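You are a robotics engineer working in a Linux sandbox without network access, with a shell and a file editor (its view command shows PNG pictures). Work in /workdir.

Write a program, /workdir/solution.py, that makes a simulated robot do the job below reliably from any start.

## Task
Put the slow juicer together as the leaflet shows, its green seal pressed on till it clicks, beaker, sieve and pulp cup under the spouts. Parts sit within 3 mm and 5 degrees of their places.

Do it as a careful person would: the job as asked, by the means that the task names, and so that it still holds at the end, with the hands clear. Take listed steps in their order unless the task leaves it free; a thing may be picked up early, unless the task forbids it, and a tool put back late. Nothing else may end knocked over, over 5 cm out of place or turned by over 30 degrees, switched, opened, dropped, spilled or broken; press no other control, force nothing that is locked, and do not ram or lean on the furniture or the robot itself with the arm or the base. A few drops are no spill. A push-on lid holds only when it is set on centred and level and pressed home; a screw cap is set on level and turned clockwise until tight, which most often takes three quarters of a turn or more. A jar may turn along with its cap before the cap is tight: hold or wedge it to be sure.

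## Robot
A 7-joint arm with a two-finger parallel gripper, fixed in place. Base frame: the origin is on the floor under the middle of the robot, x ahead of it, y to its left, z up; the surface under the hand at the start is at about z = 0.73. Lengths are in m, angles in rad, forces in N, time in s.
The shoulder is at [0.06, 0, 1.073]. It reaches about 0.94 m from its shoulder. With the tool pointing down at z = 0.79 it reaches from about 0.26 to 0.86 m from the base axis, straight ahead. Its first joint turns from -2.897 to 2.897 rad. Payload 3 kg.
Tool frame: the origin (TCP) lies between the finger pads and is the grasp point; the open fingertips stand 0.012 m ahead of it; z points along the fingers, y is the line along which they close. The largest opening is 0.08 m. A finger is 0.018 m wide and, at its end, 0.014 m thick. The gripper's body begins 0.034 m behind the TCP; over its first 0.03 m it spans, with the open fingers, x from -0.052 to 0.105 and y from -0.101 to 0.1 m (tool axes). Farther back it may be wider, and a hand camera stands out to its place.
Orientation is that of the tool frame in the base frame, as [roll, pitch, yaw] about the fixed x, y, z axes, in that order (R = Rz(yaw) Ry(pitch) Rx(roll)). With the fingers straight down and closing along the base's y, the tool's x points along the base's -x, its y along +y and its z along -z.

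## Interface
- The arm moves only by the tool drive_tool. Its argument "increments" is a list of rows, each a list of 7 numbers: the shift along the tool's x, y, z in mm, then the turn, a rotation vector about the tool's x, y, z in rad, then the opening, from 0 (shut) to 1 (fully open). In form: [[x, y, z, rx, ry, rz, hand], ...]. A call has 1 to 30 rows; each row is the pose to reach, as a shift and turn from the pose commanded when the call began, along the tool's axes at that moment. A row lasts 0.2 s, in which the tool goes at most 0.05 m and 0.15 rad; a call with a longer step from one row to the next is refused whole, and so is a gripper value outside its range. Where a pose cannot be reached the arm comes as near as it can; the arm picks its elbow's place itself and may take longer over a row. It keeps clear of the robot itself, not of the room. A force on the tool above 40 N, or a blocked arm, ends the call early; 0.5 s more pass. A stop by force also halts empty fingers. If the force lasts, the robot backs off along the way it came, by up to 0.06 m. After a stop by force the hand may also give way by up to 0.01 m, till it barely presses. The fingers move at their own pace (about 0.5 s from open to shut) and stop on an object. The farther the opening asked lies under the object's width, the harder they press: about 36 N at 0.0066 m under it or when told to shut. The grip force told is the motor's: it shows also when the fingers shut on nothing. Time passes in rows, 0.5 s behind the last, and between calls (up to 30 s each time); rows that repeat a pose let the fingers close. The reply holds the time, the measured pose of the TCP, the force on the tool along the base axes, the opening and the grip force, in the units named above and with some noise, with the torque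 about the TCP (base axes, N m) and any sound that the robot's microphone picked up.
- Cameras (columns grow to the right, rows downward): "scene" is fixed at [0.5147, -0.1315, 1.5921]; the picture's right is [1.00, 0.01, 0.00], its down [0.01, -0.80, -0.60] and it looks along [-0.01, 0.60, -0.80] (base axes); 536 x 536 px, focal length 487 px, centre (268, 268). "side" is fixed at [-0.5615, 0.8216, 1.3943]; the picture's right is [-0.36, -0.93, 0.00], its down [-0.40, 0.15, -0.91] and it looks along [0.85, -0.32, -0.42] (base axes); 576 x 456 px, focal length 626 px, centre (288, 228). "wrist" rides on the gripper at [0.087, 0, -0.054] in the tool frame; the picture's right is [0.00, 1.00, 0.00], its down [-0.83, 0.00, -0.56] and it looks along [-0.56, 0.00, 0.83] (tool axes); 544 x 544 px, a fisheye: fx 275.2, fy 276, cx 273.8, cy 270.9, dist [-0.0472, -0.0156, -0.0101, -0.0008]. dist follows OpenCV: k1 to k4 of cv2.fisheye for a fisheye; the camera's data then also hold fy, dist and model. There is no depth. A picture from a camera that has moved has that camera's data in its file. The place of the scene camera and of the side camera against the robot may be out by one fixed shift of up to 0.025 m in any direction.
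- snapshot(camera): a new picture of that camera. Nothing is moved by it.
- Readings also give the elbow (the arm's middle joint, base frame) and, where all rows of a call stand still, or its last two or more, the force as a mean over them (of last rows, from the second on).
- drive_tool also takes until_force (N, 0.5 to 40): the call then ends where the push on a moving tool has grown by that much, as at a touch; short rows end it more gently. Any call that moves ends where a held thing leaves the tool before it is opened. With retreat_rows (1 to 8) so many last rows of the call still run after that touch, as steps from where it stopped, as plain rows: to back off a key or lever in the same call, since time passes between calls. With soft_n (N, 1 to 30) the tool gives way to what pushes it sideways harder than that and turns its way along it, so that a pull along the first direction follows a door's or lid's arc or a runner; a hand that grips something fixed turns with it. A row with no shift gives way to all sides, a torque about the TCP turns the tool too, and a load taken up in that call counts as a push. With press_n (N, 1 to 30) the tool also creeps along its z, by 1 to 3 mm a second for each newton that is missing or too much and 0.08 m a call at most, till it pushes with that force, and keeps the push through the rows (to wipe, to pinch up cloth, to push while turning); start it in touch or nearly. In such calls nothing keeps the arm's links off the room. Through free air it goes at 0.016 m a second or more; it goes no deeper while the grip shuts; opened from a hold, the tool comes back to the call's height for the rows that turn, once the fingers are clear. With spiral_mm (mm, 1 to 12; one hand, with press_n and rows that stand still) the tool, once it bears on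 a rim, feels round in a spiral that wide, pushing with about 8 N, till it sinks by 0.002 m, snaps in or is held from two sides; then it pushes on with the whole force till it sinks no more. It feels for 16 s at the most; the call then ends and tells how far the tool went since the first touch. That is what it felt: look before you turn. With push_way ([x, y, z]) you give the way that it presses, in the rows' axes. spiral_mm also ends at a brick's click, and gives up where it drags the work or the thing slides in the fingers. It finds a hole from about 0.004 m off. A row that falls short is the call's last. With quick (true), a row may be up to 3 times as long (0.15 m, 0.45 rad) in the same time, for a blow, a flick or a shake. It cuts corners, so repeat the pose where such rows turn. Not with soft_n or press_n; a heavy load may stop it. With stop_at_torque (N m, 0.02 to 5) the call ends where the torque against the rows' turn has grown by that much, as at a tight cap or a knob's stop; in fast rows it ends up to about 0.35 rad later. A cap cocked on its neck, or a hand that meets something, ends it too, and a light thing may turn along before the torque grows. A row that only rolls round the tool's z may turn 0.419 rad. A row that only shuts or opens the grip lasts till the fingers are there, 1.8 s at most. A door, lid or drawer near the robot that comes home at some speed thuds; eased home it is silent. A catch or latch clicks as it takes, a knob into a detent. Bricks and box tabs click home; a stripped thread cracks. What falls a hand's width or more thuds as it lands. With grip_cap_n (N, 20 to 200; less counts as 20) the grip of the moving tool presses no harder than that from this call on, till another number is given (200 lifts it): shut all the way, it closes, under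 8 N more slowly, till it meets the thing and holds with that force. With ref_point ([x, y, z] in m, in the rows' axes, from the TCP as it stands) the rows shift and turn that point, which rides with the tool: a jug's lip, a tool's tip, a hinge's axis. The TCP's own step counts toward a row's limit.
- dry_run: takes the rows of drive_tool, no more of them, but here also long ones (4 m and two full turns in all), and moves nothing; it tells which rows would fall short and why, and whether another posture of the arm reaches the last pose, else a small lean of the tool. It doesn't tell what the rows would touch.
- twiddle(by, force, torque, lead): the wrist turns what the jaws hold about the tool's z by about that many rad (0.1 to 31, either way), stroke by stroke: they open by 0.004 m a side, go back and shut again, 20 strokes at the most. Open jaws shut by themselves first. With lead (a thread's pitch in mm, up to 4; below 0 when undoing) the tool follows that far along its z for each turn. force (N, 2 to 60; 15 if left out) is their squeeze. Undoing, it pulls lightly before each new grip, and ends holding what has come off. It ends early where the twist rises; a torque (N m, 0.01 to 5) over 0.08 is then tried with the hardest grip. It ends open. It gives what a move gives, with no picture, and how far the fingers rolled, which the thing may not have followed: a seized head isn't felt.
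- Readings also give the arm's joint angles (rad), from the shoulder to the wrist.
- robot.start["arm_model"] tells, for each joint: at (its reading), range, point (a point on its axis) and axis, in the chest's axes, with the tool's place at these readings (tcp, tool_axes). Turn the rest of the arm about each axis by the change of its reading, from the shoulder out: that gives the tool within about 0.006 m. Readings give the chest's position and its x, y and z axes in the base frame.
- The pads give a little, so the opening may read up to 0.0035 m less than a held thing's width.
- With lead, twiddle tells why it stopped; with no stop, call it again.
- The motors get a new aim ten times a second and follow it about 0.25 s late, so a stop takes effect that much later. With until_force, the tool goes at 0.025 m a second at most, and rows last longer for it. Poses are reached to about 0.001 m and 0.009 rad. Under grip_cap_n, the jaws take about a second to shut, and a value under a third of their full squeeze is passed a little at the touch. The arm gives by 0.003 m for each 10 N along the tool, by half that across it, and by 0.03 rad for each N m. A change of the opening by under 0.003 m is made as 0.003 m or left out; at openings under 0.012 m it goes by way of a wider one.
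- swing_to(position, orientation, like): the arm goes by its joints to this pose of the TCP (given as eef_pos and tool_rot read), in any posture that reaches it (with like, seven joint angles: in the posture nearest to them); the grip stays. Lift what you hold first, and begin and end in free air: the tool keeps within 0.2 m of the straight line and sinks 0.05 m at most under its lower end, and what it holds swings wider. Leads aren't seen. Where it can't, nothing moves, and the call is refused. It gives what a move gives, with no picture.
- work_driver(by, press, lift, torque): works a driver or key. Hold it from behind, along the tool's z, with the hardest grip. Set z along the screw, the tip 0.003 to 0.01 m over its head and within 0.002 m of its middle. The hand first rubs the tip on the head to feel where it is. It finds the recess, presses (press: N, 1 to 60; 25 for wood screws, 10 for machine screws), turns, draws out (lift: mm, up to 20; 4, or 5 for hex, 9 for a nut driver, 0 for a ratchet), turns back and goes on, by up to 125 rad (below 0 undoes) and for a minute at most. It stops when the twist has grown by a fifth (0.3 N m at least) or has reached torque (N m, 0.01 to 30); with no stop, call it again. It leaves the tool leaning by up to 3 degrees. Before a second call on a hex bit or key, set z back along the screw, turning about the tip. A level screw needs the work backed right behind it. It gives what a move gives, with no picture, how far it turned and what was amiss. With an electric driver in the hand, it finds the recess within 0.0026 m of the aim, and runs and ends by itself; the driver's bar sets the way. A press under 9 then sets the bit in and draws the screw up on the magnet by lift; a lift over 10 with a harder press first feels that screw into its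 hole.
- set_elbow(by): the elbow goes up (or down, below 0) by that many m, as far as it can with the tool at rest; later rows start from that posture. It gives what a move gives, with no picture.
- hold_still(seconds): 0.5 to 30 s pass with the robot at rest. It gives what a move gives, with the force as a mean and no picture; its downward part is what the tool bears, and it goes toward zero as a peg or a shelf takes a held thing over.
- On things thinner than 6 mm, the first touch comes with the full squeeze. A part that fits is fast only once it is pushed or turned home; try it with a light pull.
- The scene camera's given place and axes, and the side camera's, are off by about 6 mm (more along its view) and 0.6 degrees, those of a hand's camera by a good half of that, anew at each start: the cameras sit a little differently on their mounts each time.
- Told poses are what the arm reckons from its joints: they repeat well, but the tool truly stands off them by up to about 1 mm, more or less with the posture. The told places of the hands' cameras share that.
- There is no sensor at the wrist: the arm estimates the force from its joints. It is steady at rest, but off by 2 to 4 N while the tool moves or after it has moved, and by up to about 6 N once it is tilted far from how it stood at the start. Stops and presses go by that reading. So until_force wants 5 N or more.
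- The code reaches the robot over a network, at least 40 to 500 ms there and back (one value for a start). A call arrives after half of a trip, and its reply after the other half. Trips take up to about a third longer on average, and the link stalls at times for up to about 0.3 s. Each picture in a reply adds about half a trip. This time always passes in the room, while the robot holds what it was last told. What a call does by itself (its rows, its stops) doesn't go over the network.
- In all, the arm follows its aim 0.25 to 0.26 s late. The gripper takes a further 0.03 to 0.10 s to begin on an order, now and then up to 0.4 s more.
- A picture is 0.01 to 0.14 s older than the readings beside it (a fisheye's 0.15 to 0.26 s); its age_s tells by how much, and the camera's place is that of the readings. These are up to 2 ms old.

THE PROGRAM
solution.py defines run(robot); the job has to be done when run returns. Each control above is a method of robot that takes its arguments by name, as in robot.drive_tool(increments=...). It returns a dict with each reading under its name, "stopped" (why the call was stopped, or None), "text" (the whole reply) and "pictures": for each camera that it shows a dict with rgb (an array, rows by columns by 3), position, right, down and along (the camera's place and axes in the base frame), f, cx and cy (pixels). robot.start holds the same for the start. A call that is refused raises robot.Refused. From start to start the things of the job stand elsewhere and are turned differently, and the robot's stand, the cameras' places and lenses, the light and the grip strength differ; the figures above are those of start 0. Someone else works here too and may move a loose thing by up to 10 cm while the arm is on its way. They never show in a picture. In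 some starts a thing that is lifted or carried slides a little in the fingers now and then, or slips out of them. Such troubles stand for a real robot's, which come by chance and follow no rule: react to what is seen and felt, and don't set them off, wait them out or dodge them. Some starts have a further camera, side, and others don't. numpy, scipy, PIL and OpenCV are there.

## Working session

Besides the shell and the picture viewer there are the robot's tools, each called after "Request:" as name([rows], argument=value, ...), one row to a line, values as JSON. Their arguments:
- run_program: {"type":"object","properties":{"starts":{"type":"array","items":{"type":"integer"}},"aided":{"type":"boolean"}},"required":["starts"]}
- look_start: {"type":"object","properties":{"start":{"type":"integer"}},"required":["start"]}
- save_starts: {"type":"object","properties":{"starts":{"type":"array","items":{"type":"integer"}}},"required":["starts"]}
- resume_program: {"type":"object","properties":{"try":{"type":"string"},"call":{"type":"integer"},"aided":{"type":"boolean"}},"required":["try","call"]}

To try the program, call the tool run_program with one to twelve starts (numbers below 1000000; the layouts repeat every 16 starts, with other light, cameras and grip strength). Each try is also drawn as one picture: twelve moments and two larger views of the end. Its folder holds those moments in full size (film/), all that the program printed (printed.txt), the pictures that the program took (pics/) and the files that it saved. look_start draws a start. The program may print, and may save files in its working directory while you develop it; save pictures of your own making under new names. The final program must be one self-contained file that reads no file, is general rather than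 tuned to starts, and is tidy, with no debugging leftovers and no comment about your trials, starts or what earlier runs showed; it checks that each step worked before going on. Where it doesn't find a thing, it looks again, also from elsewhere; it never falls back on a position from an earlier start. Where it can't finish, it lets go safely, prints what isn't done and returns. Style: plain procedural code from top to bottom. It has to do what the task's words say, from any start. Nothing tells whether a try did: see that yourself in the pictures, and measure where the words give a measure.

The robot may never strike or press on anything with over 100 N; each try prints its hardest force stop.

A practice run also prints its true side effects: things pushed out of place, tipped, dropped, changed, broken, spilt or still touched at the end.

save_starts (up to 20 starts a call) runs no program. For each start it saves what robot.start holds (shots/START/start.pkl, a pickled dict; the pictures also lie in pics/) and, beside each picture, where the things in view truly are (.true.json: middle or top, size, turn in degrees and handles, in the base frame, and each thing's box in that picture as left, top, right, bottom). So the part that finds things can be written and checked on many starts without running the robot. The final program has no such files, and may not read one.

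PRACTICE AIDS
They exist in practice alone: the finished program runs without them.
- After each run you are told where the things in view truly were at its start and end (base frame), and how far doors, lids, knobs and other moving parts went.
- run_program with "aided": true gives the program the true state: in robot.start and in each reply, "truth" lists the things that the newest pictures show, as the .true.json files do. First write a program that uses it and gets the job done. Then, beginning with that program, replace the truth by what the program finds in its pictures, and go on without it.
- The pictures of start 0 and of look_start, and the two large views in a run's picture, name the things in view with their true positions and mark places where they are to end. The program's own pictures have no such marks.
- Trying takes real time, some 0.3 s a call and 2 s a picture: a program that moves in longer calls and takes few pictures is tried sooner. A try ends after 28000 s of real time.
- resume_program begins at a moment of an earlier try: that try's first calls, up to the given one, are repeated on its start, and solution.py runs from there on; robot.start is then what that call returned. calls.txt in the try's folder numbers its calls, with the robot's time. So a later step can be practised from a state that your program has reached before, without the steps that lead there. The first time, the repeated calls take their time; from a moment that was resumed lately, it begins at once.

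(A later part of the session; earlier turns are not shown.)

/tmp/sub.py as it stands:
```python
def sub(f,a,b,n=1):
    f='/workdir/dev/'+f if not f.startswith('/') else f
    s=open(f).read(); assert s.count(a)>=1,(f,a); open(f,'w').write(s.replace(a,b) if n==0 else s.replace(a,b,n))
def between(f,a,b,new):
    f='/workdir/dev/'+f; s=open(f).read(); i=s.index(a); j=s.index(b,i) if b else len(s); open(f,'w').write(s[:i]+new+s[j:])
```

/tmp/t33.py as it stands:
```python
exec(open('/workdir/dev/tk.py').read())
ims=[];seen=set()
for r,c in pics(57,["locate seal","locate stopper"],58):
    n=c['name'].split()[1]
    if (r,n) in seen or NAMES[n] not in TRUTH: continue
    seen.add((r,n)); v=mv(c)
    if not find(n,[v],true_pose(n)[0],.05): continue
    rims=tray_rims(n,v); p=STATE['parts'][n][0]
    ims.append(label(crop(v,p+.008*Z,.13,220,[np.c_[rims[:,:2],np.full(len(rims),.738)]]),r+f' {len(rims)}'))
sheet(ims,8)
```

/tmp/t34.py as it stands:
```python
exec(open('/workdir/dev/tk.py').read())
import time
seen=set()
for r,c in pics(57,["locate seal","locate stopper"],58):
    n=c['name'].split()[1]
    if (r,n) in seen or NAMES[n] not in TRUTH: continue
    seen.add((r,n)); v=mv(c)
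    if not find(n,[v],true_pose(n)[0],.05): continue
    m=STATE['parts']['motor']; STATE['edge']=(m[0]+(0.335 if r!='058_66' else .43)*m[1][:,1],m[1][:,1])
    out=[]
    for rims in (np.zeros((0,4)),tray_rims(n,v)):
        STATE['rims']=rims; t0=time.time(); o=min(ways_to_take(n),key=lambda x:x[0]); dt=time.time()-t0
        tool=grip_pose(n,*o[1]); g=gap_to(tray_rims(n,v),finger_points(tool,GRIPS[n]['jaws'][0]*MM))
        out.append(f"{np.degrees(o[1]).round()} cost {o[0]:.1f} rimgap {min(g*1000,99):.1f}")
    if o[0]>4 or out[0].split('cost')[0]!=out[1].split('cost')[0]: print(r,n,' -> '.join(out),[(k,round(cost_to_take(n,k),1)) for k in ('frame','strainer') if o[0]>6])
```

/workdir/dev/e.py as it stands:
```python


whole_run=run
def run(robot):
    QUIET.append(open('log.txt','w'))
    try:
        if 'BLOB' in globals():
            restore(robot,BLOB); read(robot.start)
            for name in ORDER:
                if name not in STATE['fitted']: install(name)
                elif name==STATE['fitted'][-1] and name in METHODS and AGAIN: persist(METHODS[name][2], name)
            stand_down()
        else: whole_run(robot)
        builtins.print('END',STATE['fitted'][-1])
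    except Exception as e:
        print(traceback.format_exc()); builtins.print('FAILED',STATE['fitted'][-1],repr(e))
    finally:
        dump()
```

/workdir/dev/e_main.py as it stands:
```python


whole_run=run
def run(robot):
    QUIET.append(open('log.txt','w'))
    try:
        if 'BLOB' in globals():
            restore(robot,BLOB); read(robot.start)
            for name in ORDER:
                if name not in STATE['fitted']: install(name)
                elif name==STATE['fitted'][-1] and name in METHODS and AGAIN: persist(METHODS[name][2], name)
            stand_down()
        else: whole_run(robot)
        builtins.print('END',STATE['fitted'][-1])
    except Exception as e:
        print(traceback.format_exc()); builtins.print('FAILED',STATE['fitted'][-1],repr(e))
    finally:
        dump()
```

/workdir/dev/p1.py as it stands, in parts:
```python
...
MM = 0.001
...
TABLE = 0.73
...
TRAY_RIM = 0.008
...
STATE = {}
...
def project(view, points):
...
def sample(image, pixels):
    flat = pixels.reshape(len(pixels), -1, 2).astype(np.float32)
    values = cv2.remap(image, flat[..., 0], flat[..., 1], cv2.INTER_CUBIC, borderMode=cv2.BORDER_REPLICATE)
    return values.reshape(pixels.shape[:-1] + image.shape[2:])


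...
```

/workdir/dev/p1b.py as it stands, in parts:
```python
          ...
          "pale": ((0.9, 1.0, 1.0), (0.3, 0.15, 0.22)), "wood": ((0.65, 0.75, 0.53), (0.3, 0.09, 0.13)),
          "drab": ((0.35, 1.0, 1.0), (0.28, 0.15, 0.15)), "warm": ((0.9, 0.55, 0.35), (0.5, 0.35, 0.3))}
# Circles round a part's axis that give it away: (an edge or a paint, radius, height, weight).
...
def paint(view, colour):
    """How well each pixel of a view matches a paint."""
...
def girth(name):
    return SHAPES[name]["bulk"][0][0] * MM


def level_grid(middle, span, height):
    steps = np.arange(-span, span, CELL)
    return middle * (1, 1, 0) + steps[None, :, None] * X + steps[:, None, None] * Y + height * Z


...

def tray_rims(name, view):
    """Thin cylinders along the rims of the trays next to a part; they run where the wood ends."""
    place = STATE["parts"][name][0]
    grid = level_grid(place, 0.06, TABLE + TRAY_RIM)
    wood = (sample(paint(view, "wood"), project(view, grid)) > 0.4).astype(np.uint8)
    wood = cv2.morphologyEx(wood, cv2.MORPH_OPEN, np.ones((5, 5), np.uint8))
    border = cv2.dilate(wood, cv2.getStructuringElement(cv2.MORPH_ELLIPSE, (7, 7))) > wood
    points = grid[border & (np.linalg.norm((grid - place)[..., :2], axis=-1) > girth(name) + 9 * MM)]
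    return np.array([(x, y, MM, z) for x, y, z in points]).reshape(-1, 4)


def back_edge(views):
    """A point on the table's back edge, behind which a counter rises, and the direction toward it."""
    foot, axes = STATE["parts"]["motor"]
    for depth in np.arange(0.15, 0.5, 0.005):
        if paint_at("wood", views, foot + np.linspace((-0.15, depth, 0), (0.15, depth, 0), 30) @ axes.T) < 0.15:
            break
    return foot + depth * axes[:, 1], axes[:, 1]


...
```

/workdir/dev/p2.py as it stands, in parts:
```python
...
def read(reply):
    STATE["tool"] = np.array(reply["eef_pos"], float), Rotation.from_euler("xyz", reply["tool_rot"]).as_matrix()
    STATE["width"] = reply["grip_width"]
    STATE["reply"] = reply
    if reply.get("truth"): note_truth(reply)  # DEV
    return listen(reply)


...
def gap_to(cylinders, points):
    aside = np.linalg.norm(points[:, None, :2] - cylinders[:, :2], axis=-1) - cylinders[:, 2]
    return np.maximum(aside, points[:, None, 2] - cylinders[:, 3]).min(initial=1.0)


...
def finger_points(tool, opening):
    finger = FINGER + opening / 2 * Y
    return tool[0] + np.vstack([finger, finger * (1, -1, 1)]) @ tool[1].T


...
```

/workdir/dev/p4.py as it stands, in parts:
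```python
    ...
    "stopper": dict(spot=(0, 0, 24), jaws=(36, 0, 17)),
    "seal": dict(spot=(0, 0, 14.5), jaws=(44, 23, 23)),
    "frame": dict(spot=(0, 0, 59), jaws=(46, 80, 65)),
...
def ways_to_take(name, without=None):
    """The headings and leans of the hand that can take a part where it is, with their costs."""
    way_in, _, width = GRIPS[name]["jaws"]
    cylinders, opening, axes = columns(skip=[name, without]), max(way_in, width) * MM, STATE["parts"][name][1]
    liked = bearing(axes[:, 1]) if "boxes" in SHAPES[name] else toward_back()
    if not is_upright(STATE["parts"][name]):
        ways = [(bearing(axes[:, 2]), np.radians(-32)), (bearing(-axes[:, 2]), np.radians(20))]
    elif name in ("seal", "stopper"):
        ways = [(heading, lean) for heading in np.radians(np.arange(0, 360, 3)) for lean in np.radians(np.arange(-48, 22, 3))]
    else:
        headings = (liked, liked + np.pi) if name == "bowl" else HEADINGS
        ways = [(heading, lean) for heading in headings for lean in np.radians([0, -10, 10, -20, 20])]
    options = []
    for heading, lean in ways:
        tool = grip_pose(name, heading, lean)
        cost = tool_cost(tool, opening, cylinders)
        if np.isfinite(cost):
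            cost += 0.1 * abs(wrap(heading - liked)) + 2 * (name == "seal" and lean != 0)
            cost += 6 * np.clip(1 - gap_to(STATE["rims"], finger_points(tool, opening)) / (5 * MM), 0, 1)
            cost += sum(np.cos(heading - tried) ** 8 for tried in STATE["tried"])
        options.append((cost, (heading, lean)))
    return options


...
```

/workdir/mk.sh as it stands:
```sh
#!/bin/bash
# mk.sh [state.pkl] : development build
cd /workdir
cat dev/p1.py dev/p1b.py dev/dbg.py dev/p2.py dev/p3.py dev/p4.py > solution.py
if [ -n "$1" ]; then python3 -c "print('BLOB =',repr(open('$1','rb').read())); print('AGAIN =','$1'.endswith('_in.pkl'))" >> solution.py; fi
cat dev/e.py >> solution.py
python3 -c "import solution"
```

```bash
cd /workdir; python3 - <<'E'
exec(open('/tmp/sub.py').read())
between('p1b.py','def tray_rims(name, view):','def back_edge','''def tray_rims(view, place):
    """Thin cylinders along the rims of the trays next to a place; they run where the wood ends."""
    grid = level_grid(place, 0.06, TABLE + TRAY_RIM)
    wood, plain = (sample(paint(view, colour), project(view, grid)) > 0.3 for colour in ("wood", "plain"))
    wood = cv2.morphologyEx(wood.astype(np.uint8), cv2.MORPH_OPEN, np.ones((5, 5), np.uint8))
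    border = cv2.dilate(wood, cv2.getStructuringElement(cv2.MORPH_ELLIPSE, (7, 7))) > wood
    return np.array([(x, y, MM, z) for x, y, z in grid[border & plain]]).reshape(-1, 4)


''')
sub('p1b.py','''"warm": ((0.9, 0.55, 0.35), (0.5, 0.35, 0.3))}''','''"warm": ((0.9, 0.55, 0.35), (0.5, 0.35, 0.3)),
          "plain": ((0.7, 0.95, 0.92), (0.45, 0.15, 0.22))}''')
sub('p3.py','tray_rims(name, view)','tray_rims(view, STATE["parts"][name][0])')
sub('p4.py','''            cost += 6 * np.clip(1 - gap_to(STATE["rims"], finger_points(tool, opening)) / (5 * MM), 0, 1)
''','''            fingers = np.vstack([finger_points(tool, gap * MM) for gap in (way_in, width)])
            cost += 6 * np.clip(1 - gap_to(STATE["rims"], fingers) / (5 * MM), 0, 1)
''')
E
./mk.sh; sed -i "s/tray_rims(n,v)/tray_rims(v,STATE['parts'][n][0])/g" /tmp/t33.py /tmp/t34.py; python3 /tmp/t34.py; python3 /tmp/t33.py
```

```text
057_32 stopper [45.  0.] cost 0.0 rimgap 4.0 -> [45. -6.] cost 0.3 rimgap 5.0 []
057_32 seal [180. -33.] cost 4.3 rimgap 6.2 -> [ 0. 21.] cost 5.8 rimgap 6.9 []
057_40 stopper [45.  0.] cost 0.0 rimgap 4.3 -> [57.  0.] cost 0.0 rimgap 5.6 []
057_40 seal [231.  -6.] cost 4.3 rimgap 2.1 -> [228.  -3.] cost 5.1 rimgap 4.4 []
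057_43 seal [  0. -48.] cost inf rimgap 2.2 -> [  0. -48.] cost inf rimgap 2.2 [('frame', inf), ('strainer', np.float64(12.8))]
057_44 seal [42. 12.] cost 2.7 rimgap 8.5 -> [21. 12.] cost 2.9 rimgap 14.4 []
057_49 seal [45.  0.] cost 2.2 rimgap 0.1 -> [48.  0.] cost 7.9 rimgap 0.3 [('frame', np.float64(7.6)), ('strainer', np.float64(7.9))]
057_51 seal [228. -21.] cost 3.5 rimgap 10.0 -> [201. -21.] cost 5.8 rimgap 7.0 []
057_52 seal [252. -36.] cost 5.2 rimgap 3.9 -> [249. -36.] cost 9.7 rimgap 4.4 [('frame', np.float64(9.7)), ('strainer', np.float64(9.6))]
057_54 seal [171.   0.] cost 0.2 rimgap 0.6 -> [228.   0.] cost 4.3 rimgap 4.3 []
058_56 stopper [45.  0.] cost 0.0 rimgap 4.0 -> [57.  0.] cost 0.0 rimgap 5.5 []
058_56 seal [231.  -6.] cost 4.3 rimgap 2.1 -> [45.  3.] cost 4.7 rimgap 5.1 []
058_57 seal [51.  0.] cost 0.6 rimgap 3.3 -> [48.  0.] cost 1.3 rimgap 5.1 []
058_58 seal [51.  0.] cost 0.6 rimgap -0.5 -> [51.  0.] cost 6.6 rimgap -0.5 [('frame', np.float64(0.6)), ('strainer', np.float64(6.6))]
058_63 seal [24.  0.] cost 0.1 rimgap 3.5 -> [225.   0.] cost 5.5 rimgap 3.8 []
058_64 stopper [45. 20.] cost 1.0 rimgap -0.5 -> [45. 20.] cost 7.0 rimgap -0.5 [('frame', np.float64(7.0)), ('strainer', np.float64(7.0))]
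058_64 seal [ 3. 21.] cost 4.3 rimgap 3.9 -> [168. -39.] cost 9.0 rimgap 5.5 [('frame', np.float64(9.0)), ('strainer', np.float64(8.6))]
058_66 stopper [ 0. 18.] cost 1.2 rimgap 1.8 -> [234. -39.] cost 3.3 rimgap 6.7 []
058_66 seal [39. 12.] cost 2.7 rimgap 3.9 -> [66.  9.] cost 7.2 rimgap 4.2 [('frame', np.float64(7.2)), ('strainer', np.float64(7.0))]
058_69 seal [201.   0.] cost 0.3 rimgap 3.1 -> [258.   0.] cost 2.6 rimgap 5.3 []
058_71 stopper [45.  0.] cost 0.0 rimgap 4.0 -> [48.  6.] cost 0.3 rimgap 5.0 []
058_71 seal [237. -36.] cost 5.4 rimgap 4.7 -> [240. -33.] cost 9.9 rimgap 4.5 [('frame', np.float64(9.9)), ('strainer', np.float64(9.8))]
058_75 seal [  0. -48.] cost inf rimgap 7.4 -> [  0. -48.] cost inf rimgap 7.4 [('frame', inf), ('strainer', np.float64(11.9))]
058_77 seal [45.  0.] cost 0.0 rimgap 3.8 -> [42.  0.] cost 4.0 rimgap 4.3 []
058_78 seal [45.  0.] cost 0.0 rimgap 3.8 -> [45.  0.] cost 5.0 rimgap 3.8 []
```

View /tmp/a.png

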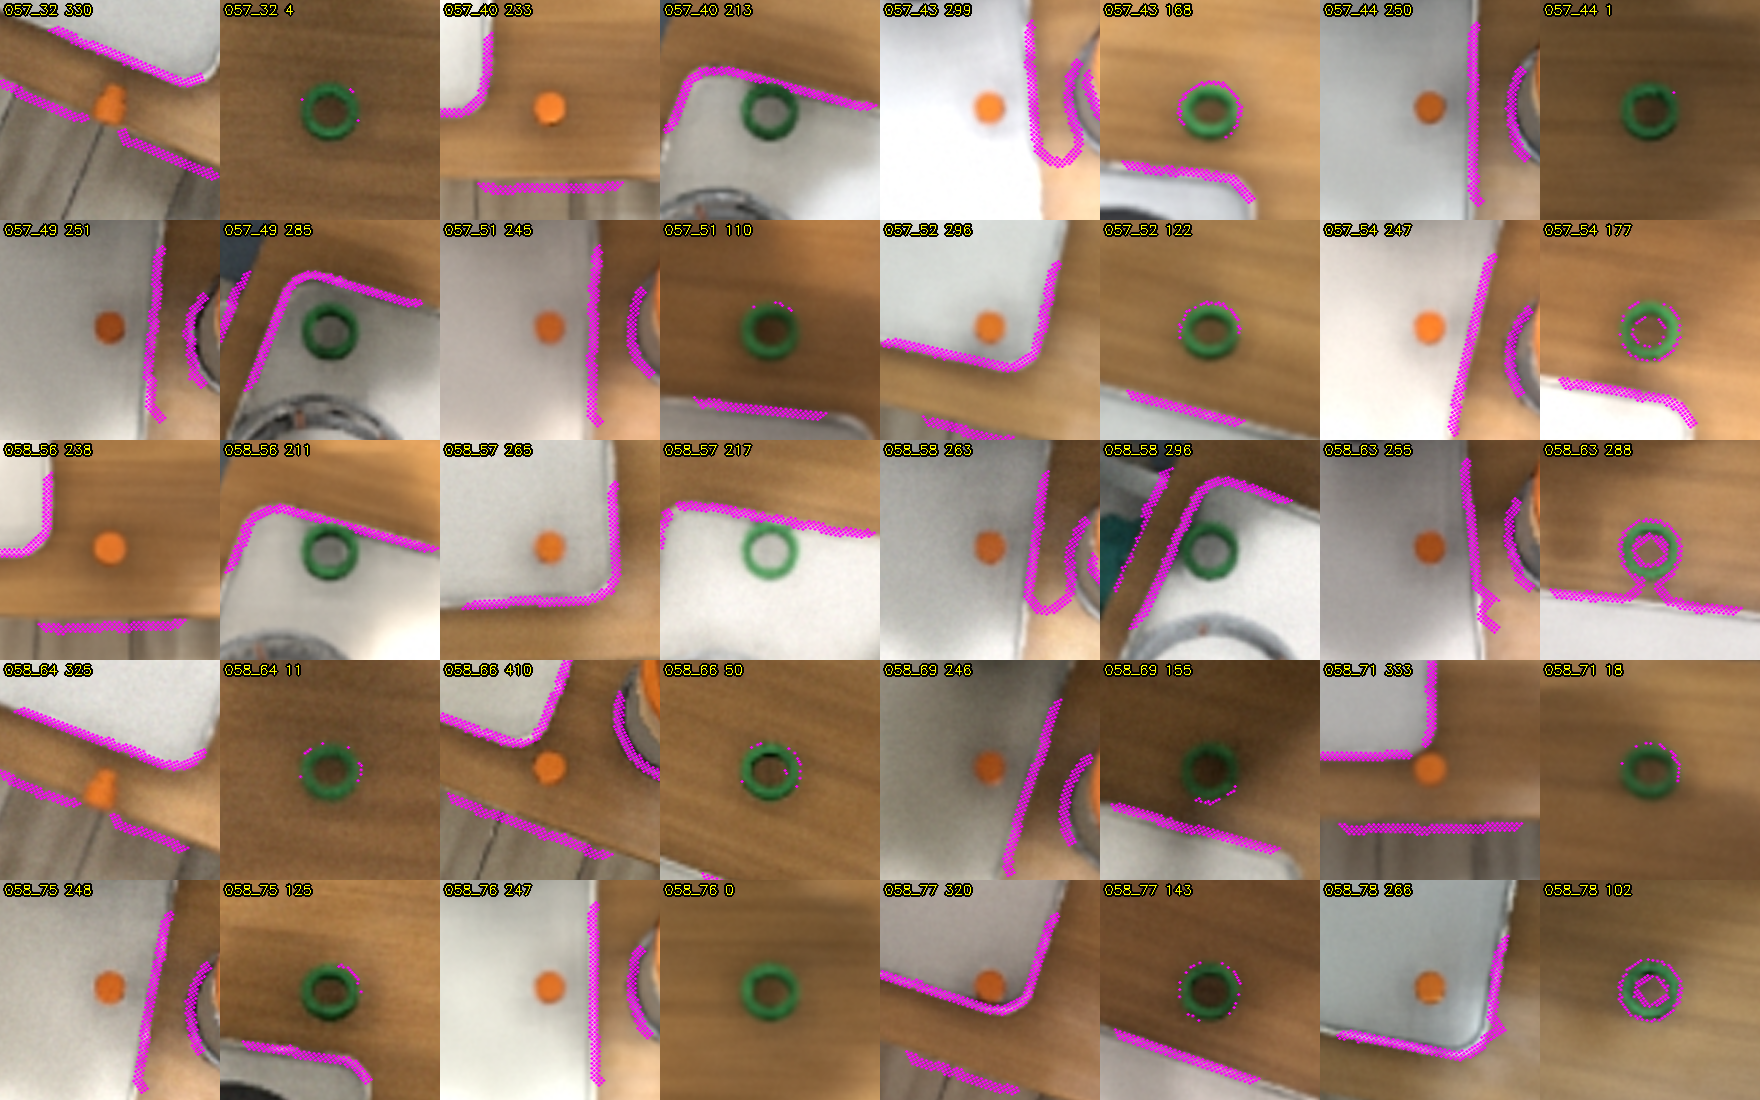

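```bash
cd /workdir; python3 - <<'E'
exec(open('/tmp/sub.py').read())
between('p1b.py','    wood, plain = (sample','def back_edge','''    matches = [(sample(paint(view, colour), project(view, grid)) > 0.4).astype(np.uint8) for colour in ("wood", "plain")]
    wood, plain = (cv2.morphologyEx(match, cv2.MORPH_OPEN, np.ones((3, 3), np.uint8)) for match in matches)
    border = cv2.dilate(wood, cv2.getStructuringElement(cv2.MORPH_ELLIPSE, (7, 7))) > wood
    return np.array([(x, y, MM, z) for x, y, z in grid[border & (plain > 0)]]).reshape(-1, 4)


''')
E
./mk.sh; python3 /tmp/t34.py; python3 /tmp/t33.py
```

```text
057_32 stopper [45.  0.] cost 0.0 rimgap 4.0 -> [45. -6.] cost 0.3 rimgap 5.0 []
057_32 seal [180. -33.] cost 4.3 rimgap 99.0 -> [180. -33.] cost 4.3 rimgap 99.0 []
057_40 stopper [45.  0.] cost 0.0 rimgap 4.3 -> [57.  0.] cost 0.0 rimgap 5.5 []
057_40 seal [231.  -6.] cost 4.3 rimgap 2.1 -> [228.  -3.] cost 5.1 rimgap 4.4 []
057_43 seal [  0. -48.] cost inf rimgap 7.4 -> [  0. -48.] cost inf rimgap 7.4 [('frame', inf), ('strainer', np.float64(7.6))]
057_49 seal [45.  0.] cost 2.2 rimgap 0.1 -> [48.  0.] cost 7.9 rimgap 0.3 [('frame', np.float64(7.6)), ('strainer', np.float64(7.9))]
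057_52 seal [252. -36.] cost 5.2 rimgap 20.9 -> [252. -36.] cost 5.2 rimgap 20.9 []
057_54 seal [171.   0.] cost 0.2 rimgap 0.6 -> [183.   0.] cost 0.2 rimgap 5.7 []
058_56 stopper [45.  0.] cost 0.0 rimgap 4.0 -> [60.  0.] cost 0.0 rimgap 5.0 []
058_56 seal [231.  -6.] cost 4.3 rimgap 2.1 -> [225.  -6.] cost 4.6 rimgap 5.7 []
058_57 seal [51.  0.] cost 0.6 rimgap 3.3 -> [48.  0.] cost 1.3 rimgap 5.1 []
058_58 seal [51.  0.] cost 0.6 rimgap -0.3 -> [51.  0.] cost 6.6 rimgap -0.3 [('frame', np.float64(0.2)), ('strainer', np.float64(6.6))]
058_63 seal [24.  0.] cost 0.1 rimgap 3.8 -> [225.   0.] cost 4.1 rimgap 5.5 []
058_64 stopper [45. 20.] cost 1.0 rimgap -0.3 -> [45. 20.] cost 7.0 rimgap -0.3 [('frame', np.float64(7.0)), ('strainer', np.float64(7.0))]
058_64 seal [ 3. 21.] cost 4.3 rimgap 99.0 -> [ 3. 21.] cost 4.3 rimgap 99.0 []
058_66 stopper [ 0. 18.] cost 1.2 rimgap 1.8 -> [234. -39.] cost 3.3 rimgap 6.7 []
058_71 stopper [45.  0.] cost 0.0 rimgap 4.0 -> [51.  6.] cost 0.3 rimgap 5.0 []
058_71 seal [237. -36.] cost 5.4 rimgap 99.0 -> [237. -36.] cost 5.4 rimgap 99.0 []
058_75 seal [  0. -48.] cost inf rimgap 7.4 -> [  0. -48.] cost inf rimgap 7.4 [('frame', inf), ('strainer', np.float64(8.1))]
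```

View /tmp/a.png

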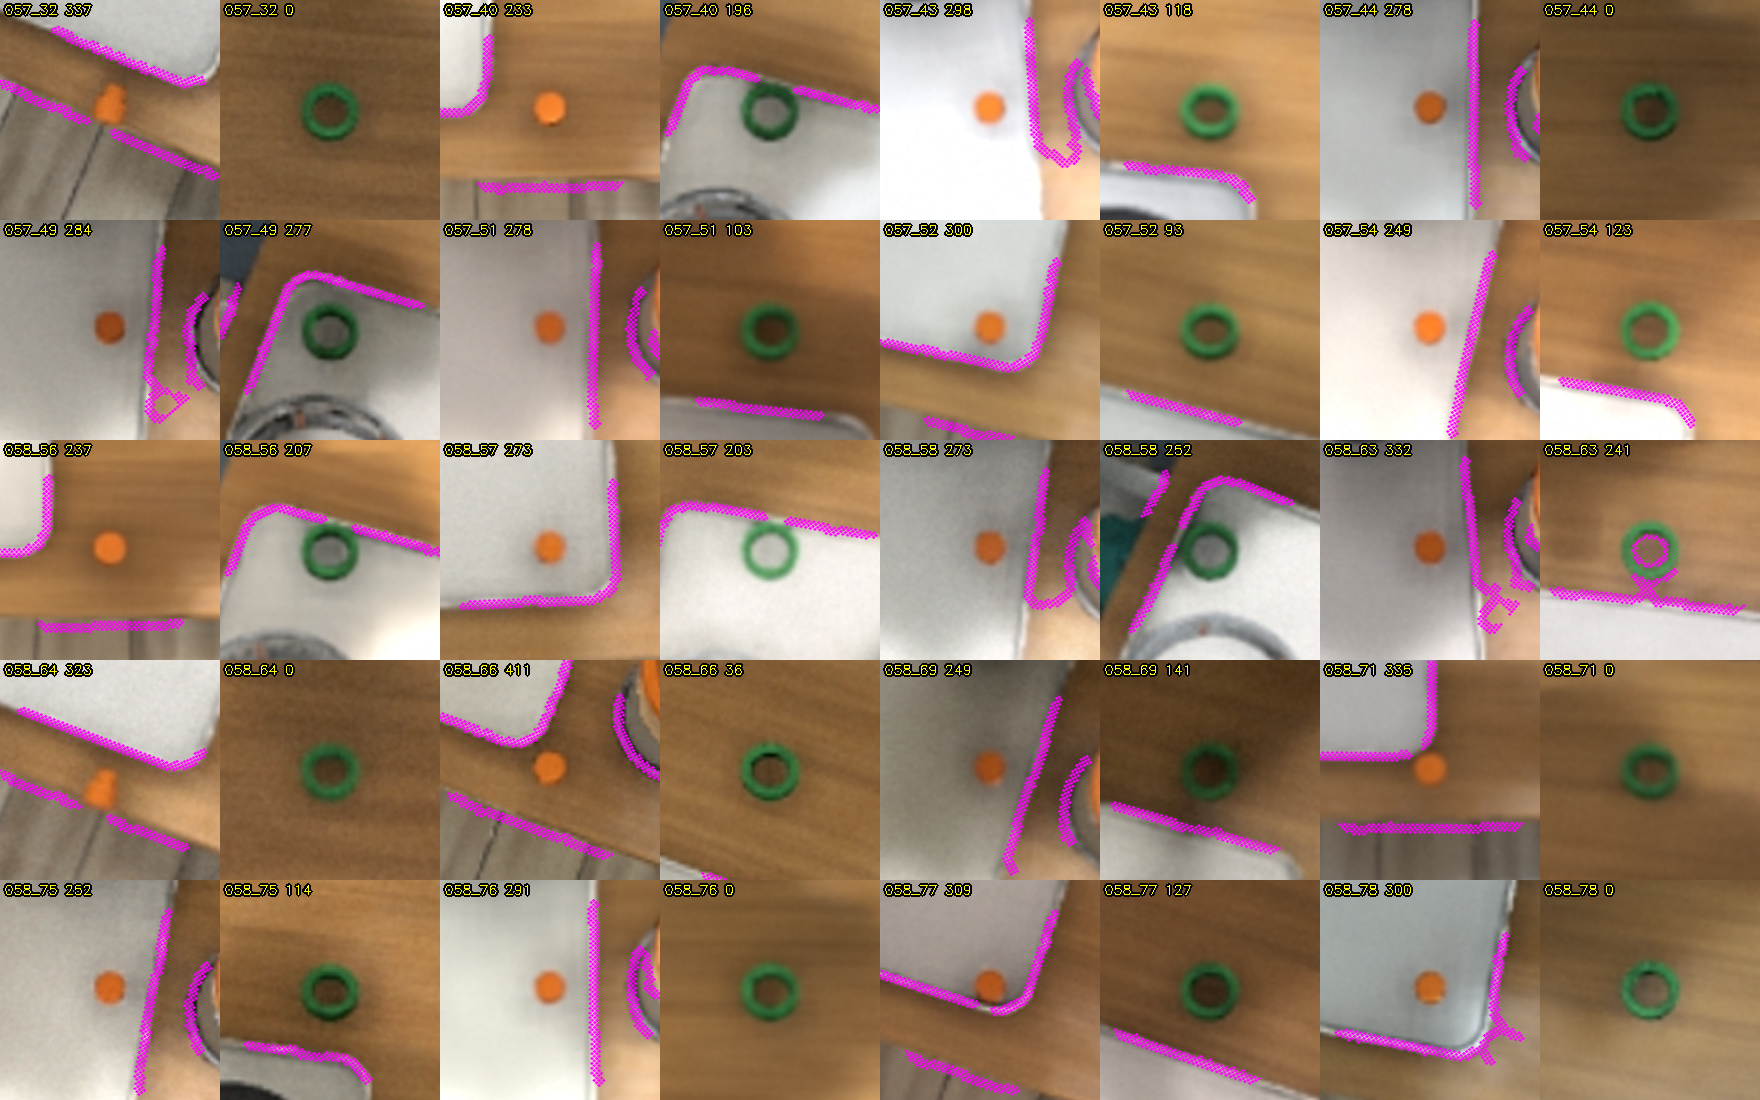

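```bash
cd /workdir; python3 - <<'E'
exec(open('/tmp/sub.py').read())
sub('p1b.py','''def tray_rims(view, place):
    """Thin cylinders along the rims of the trays next to a place; they run where the wood ends."""
    grid''','''def tray_rims(name, view):
    """Thin cylinders along the rims of the trays next to a part; they run where the wood ends."""
    place = STATE["parts"][name][0]
    grid''')
sub('p1b.py','''    return np.array([(x, y, MM, z) for x, y, z in grid[border & (plain > 0)]]).reshape(-1, 4)''','''    beside = np.linalg.norm((grid - place)[..., :2], axis=-1) > girth(name)
    return np.array([(x, y, MM, z) for x, y, z in grid[border & beside & (plain > 0)]]).reshape(-1, 4)''')
sub('p3.py','tray_rims(view, STATE["parts"][name][0])','tray_rims(name, view)')
sub('p4.py','jaws=(44, 23, 23)','jaws=(41, 23, 23)')
E
cp dev/e_main.py dev/e.py; ./mk.sh; cat > /workdir/sm.sh <<'E'
#!/bin/bash
# sm.sh run-prefix : incidents
cd /workdir; for r in runs/$1*; do echo "== $r"; grep -E "^[a-z]+: |  stop |SHORT|MET|NOT |Stopped|make room|thud|Error" $r/log.txt | grep -v "^torque" | sed 's/stopped in row//; s/; the commanded pose is now the measured one//; s/  */ /g' | cut -c1-130 | uniq -c | sed 's/^ *1 //; s/^ *//'; done
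E
chmod +x sm.sh
```

```text
(no output)
```

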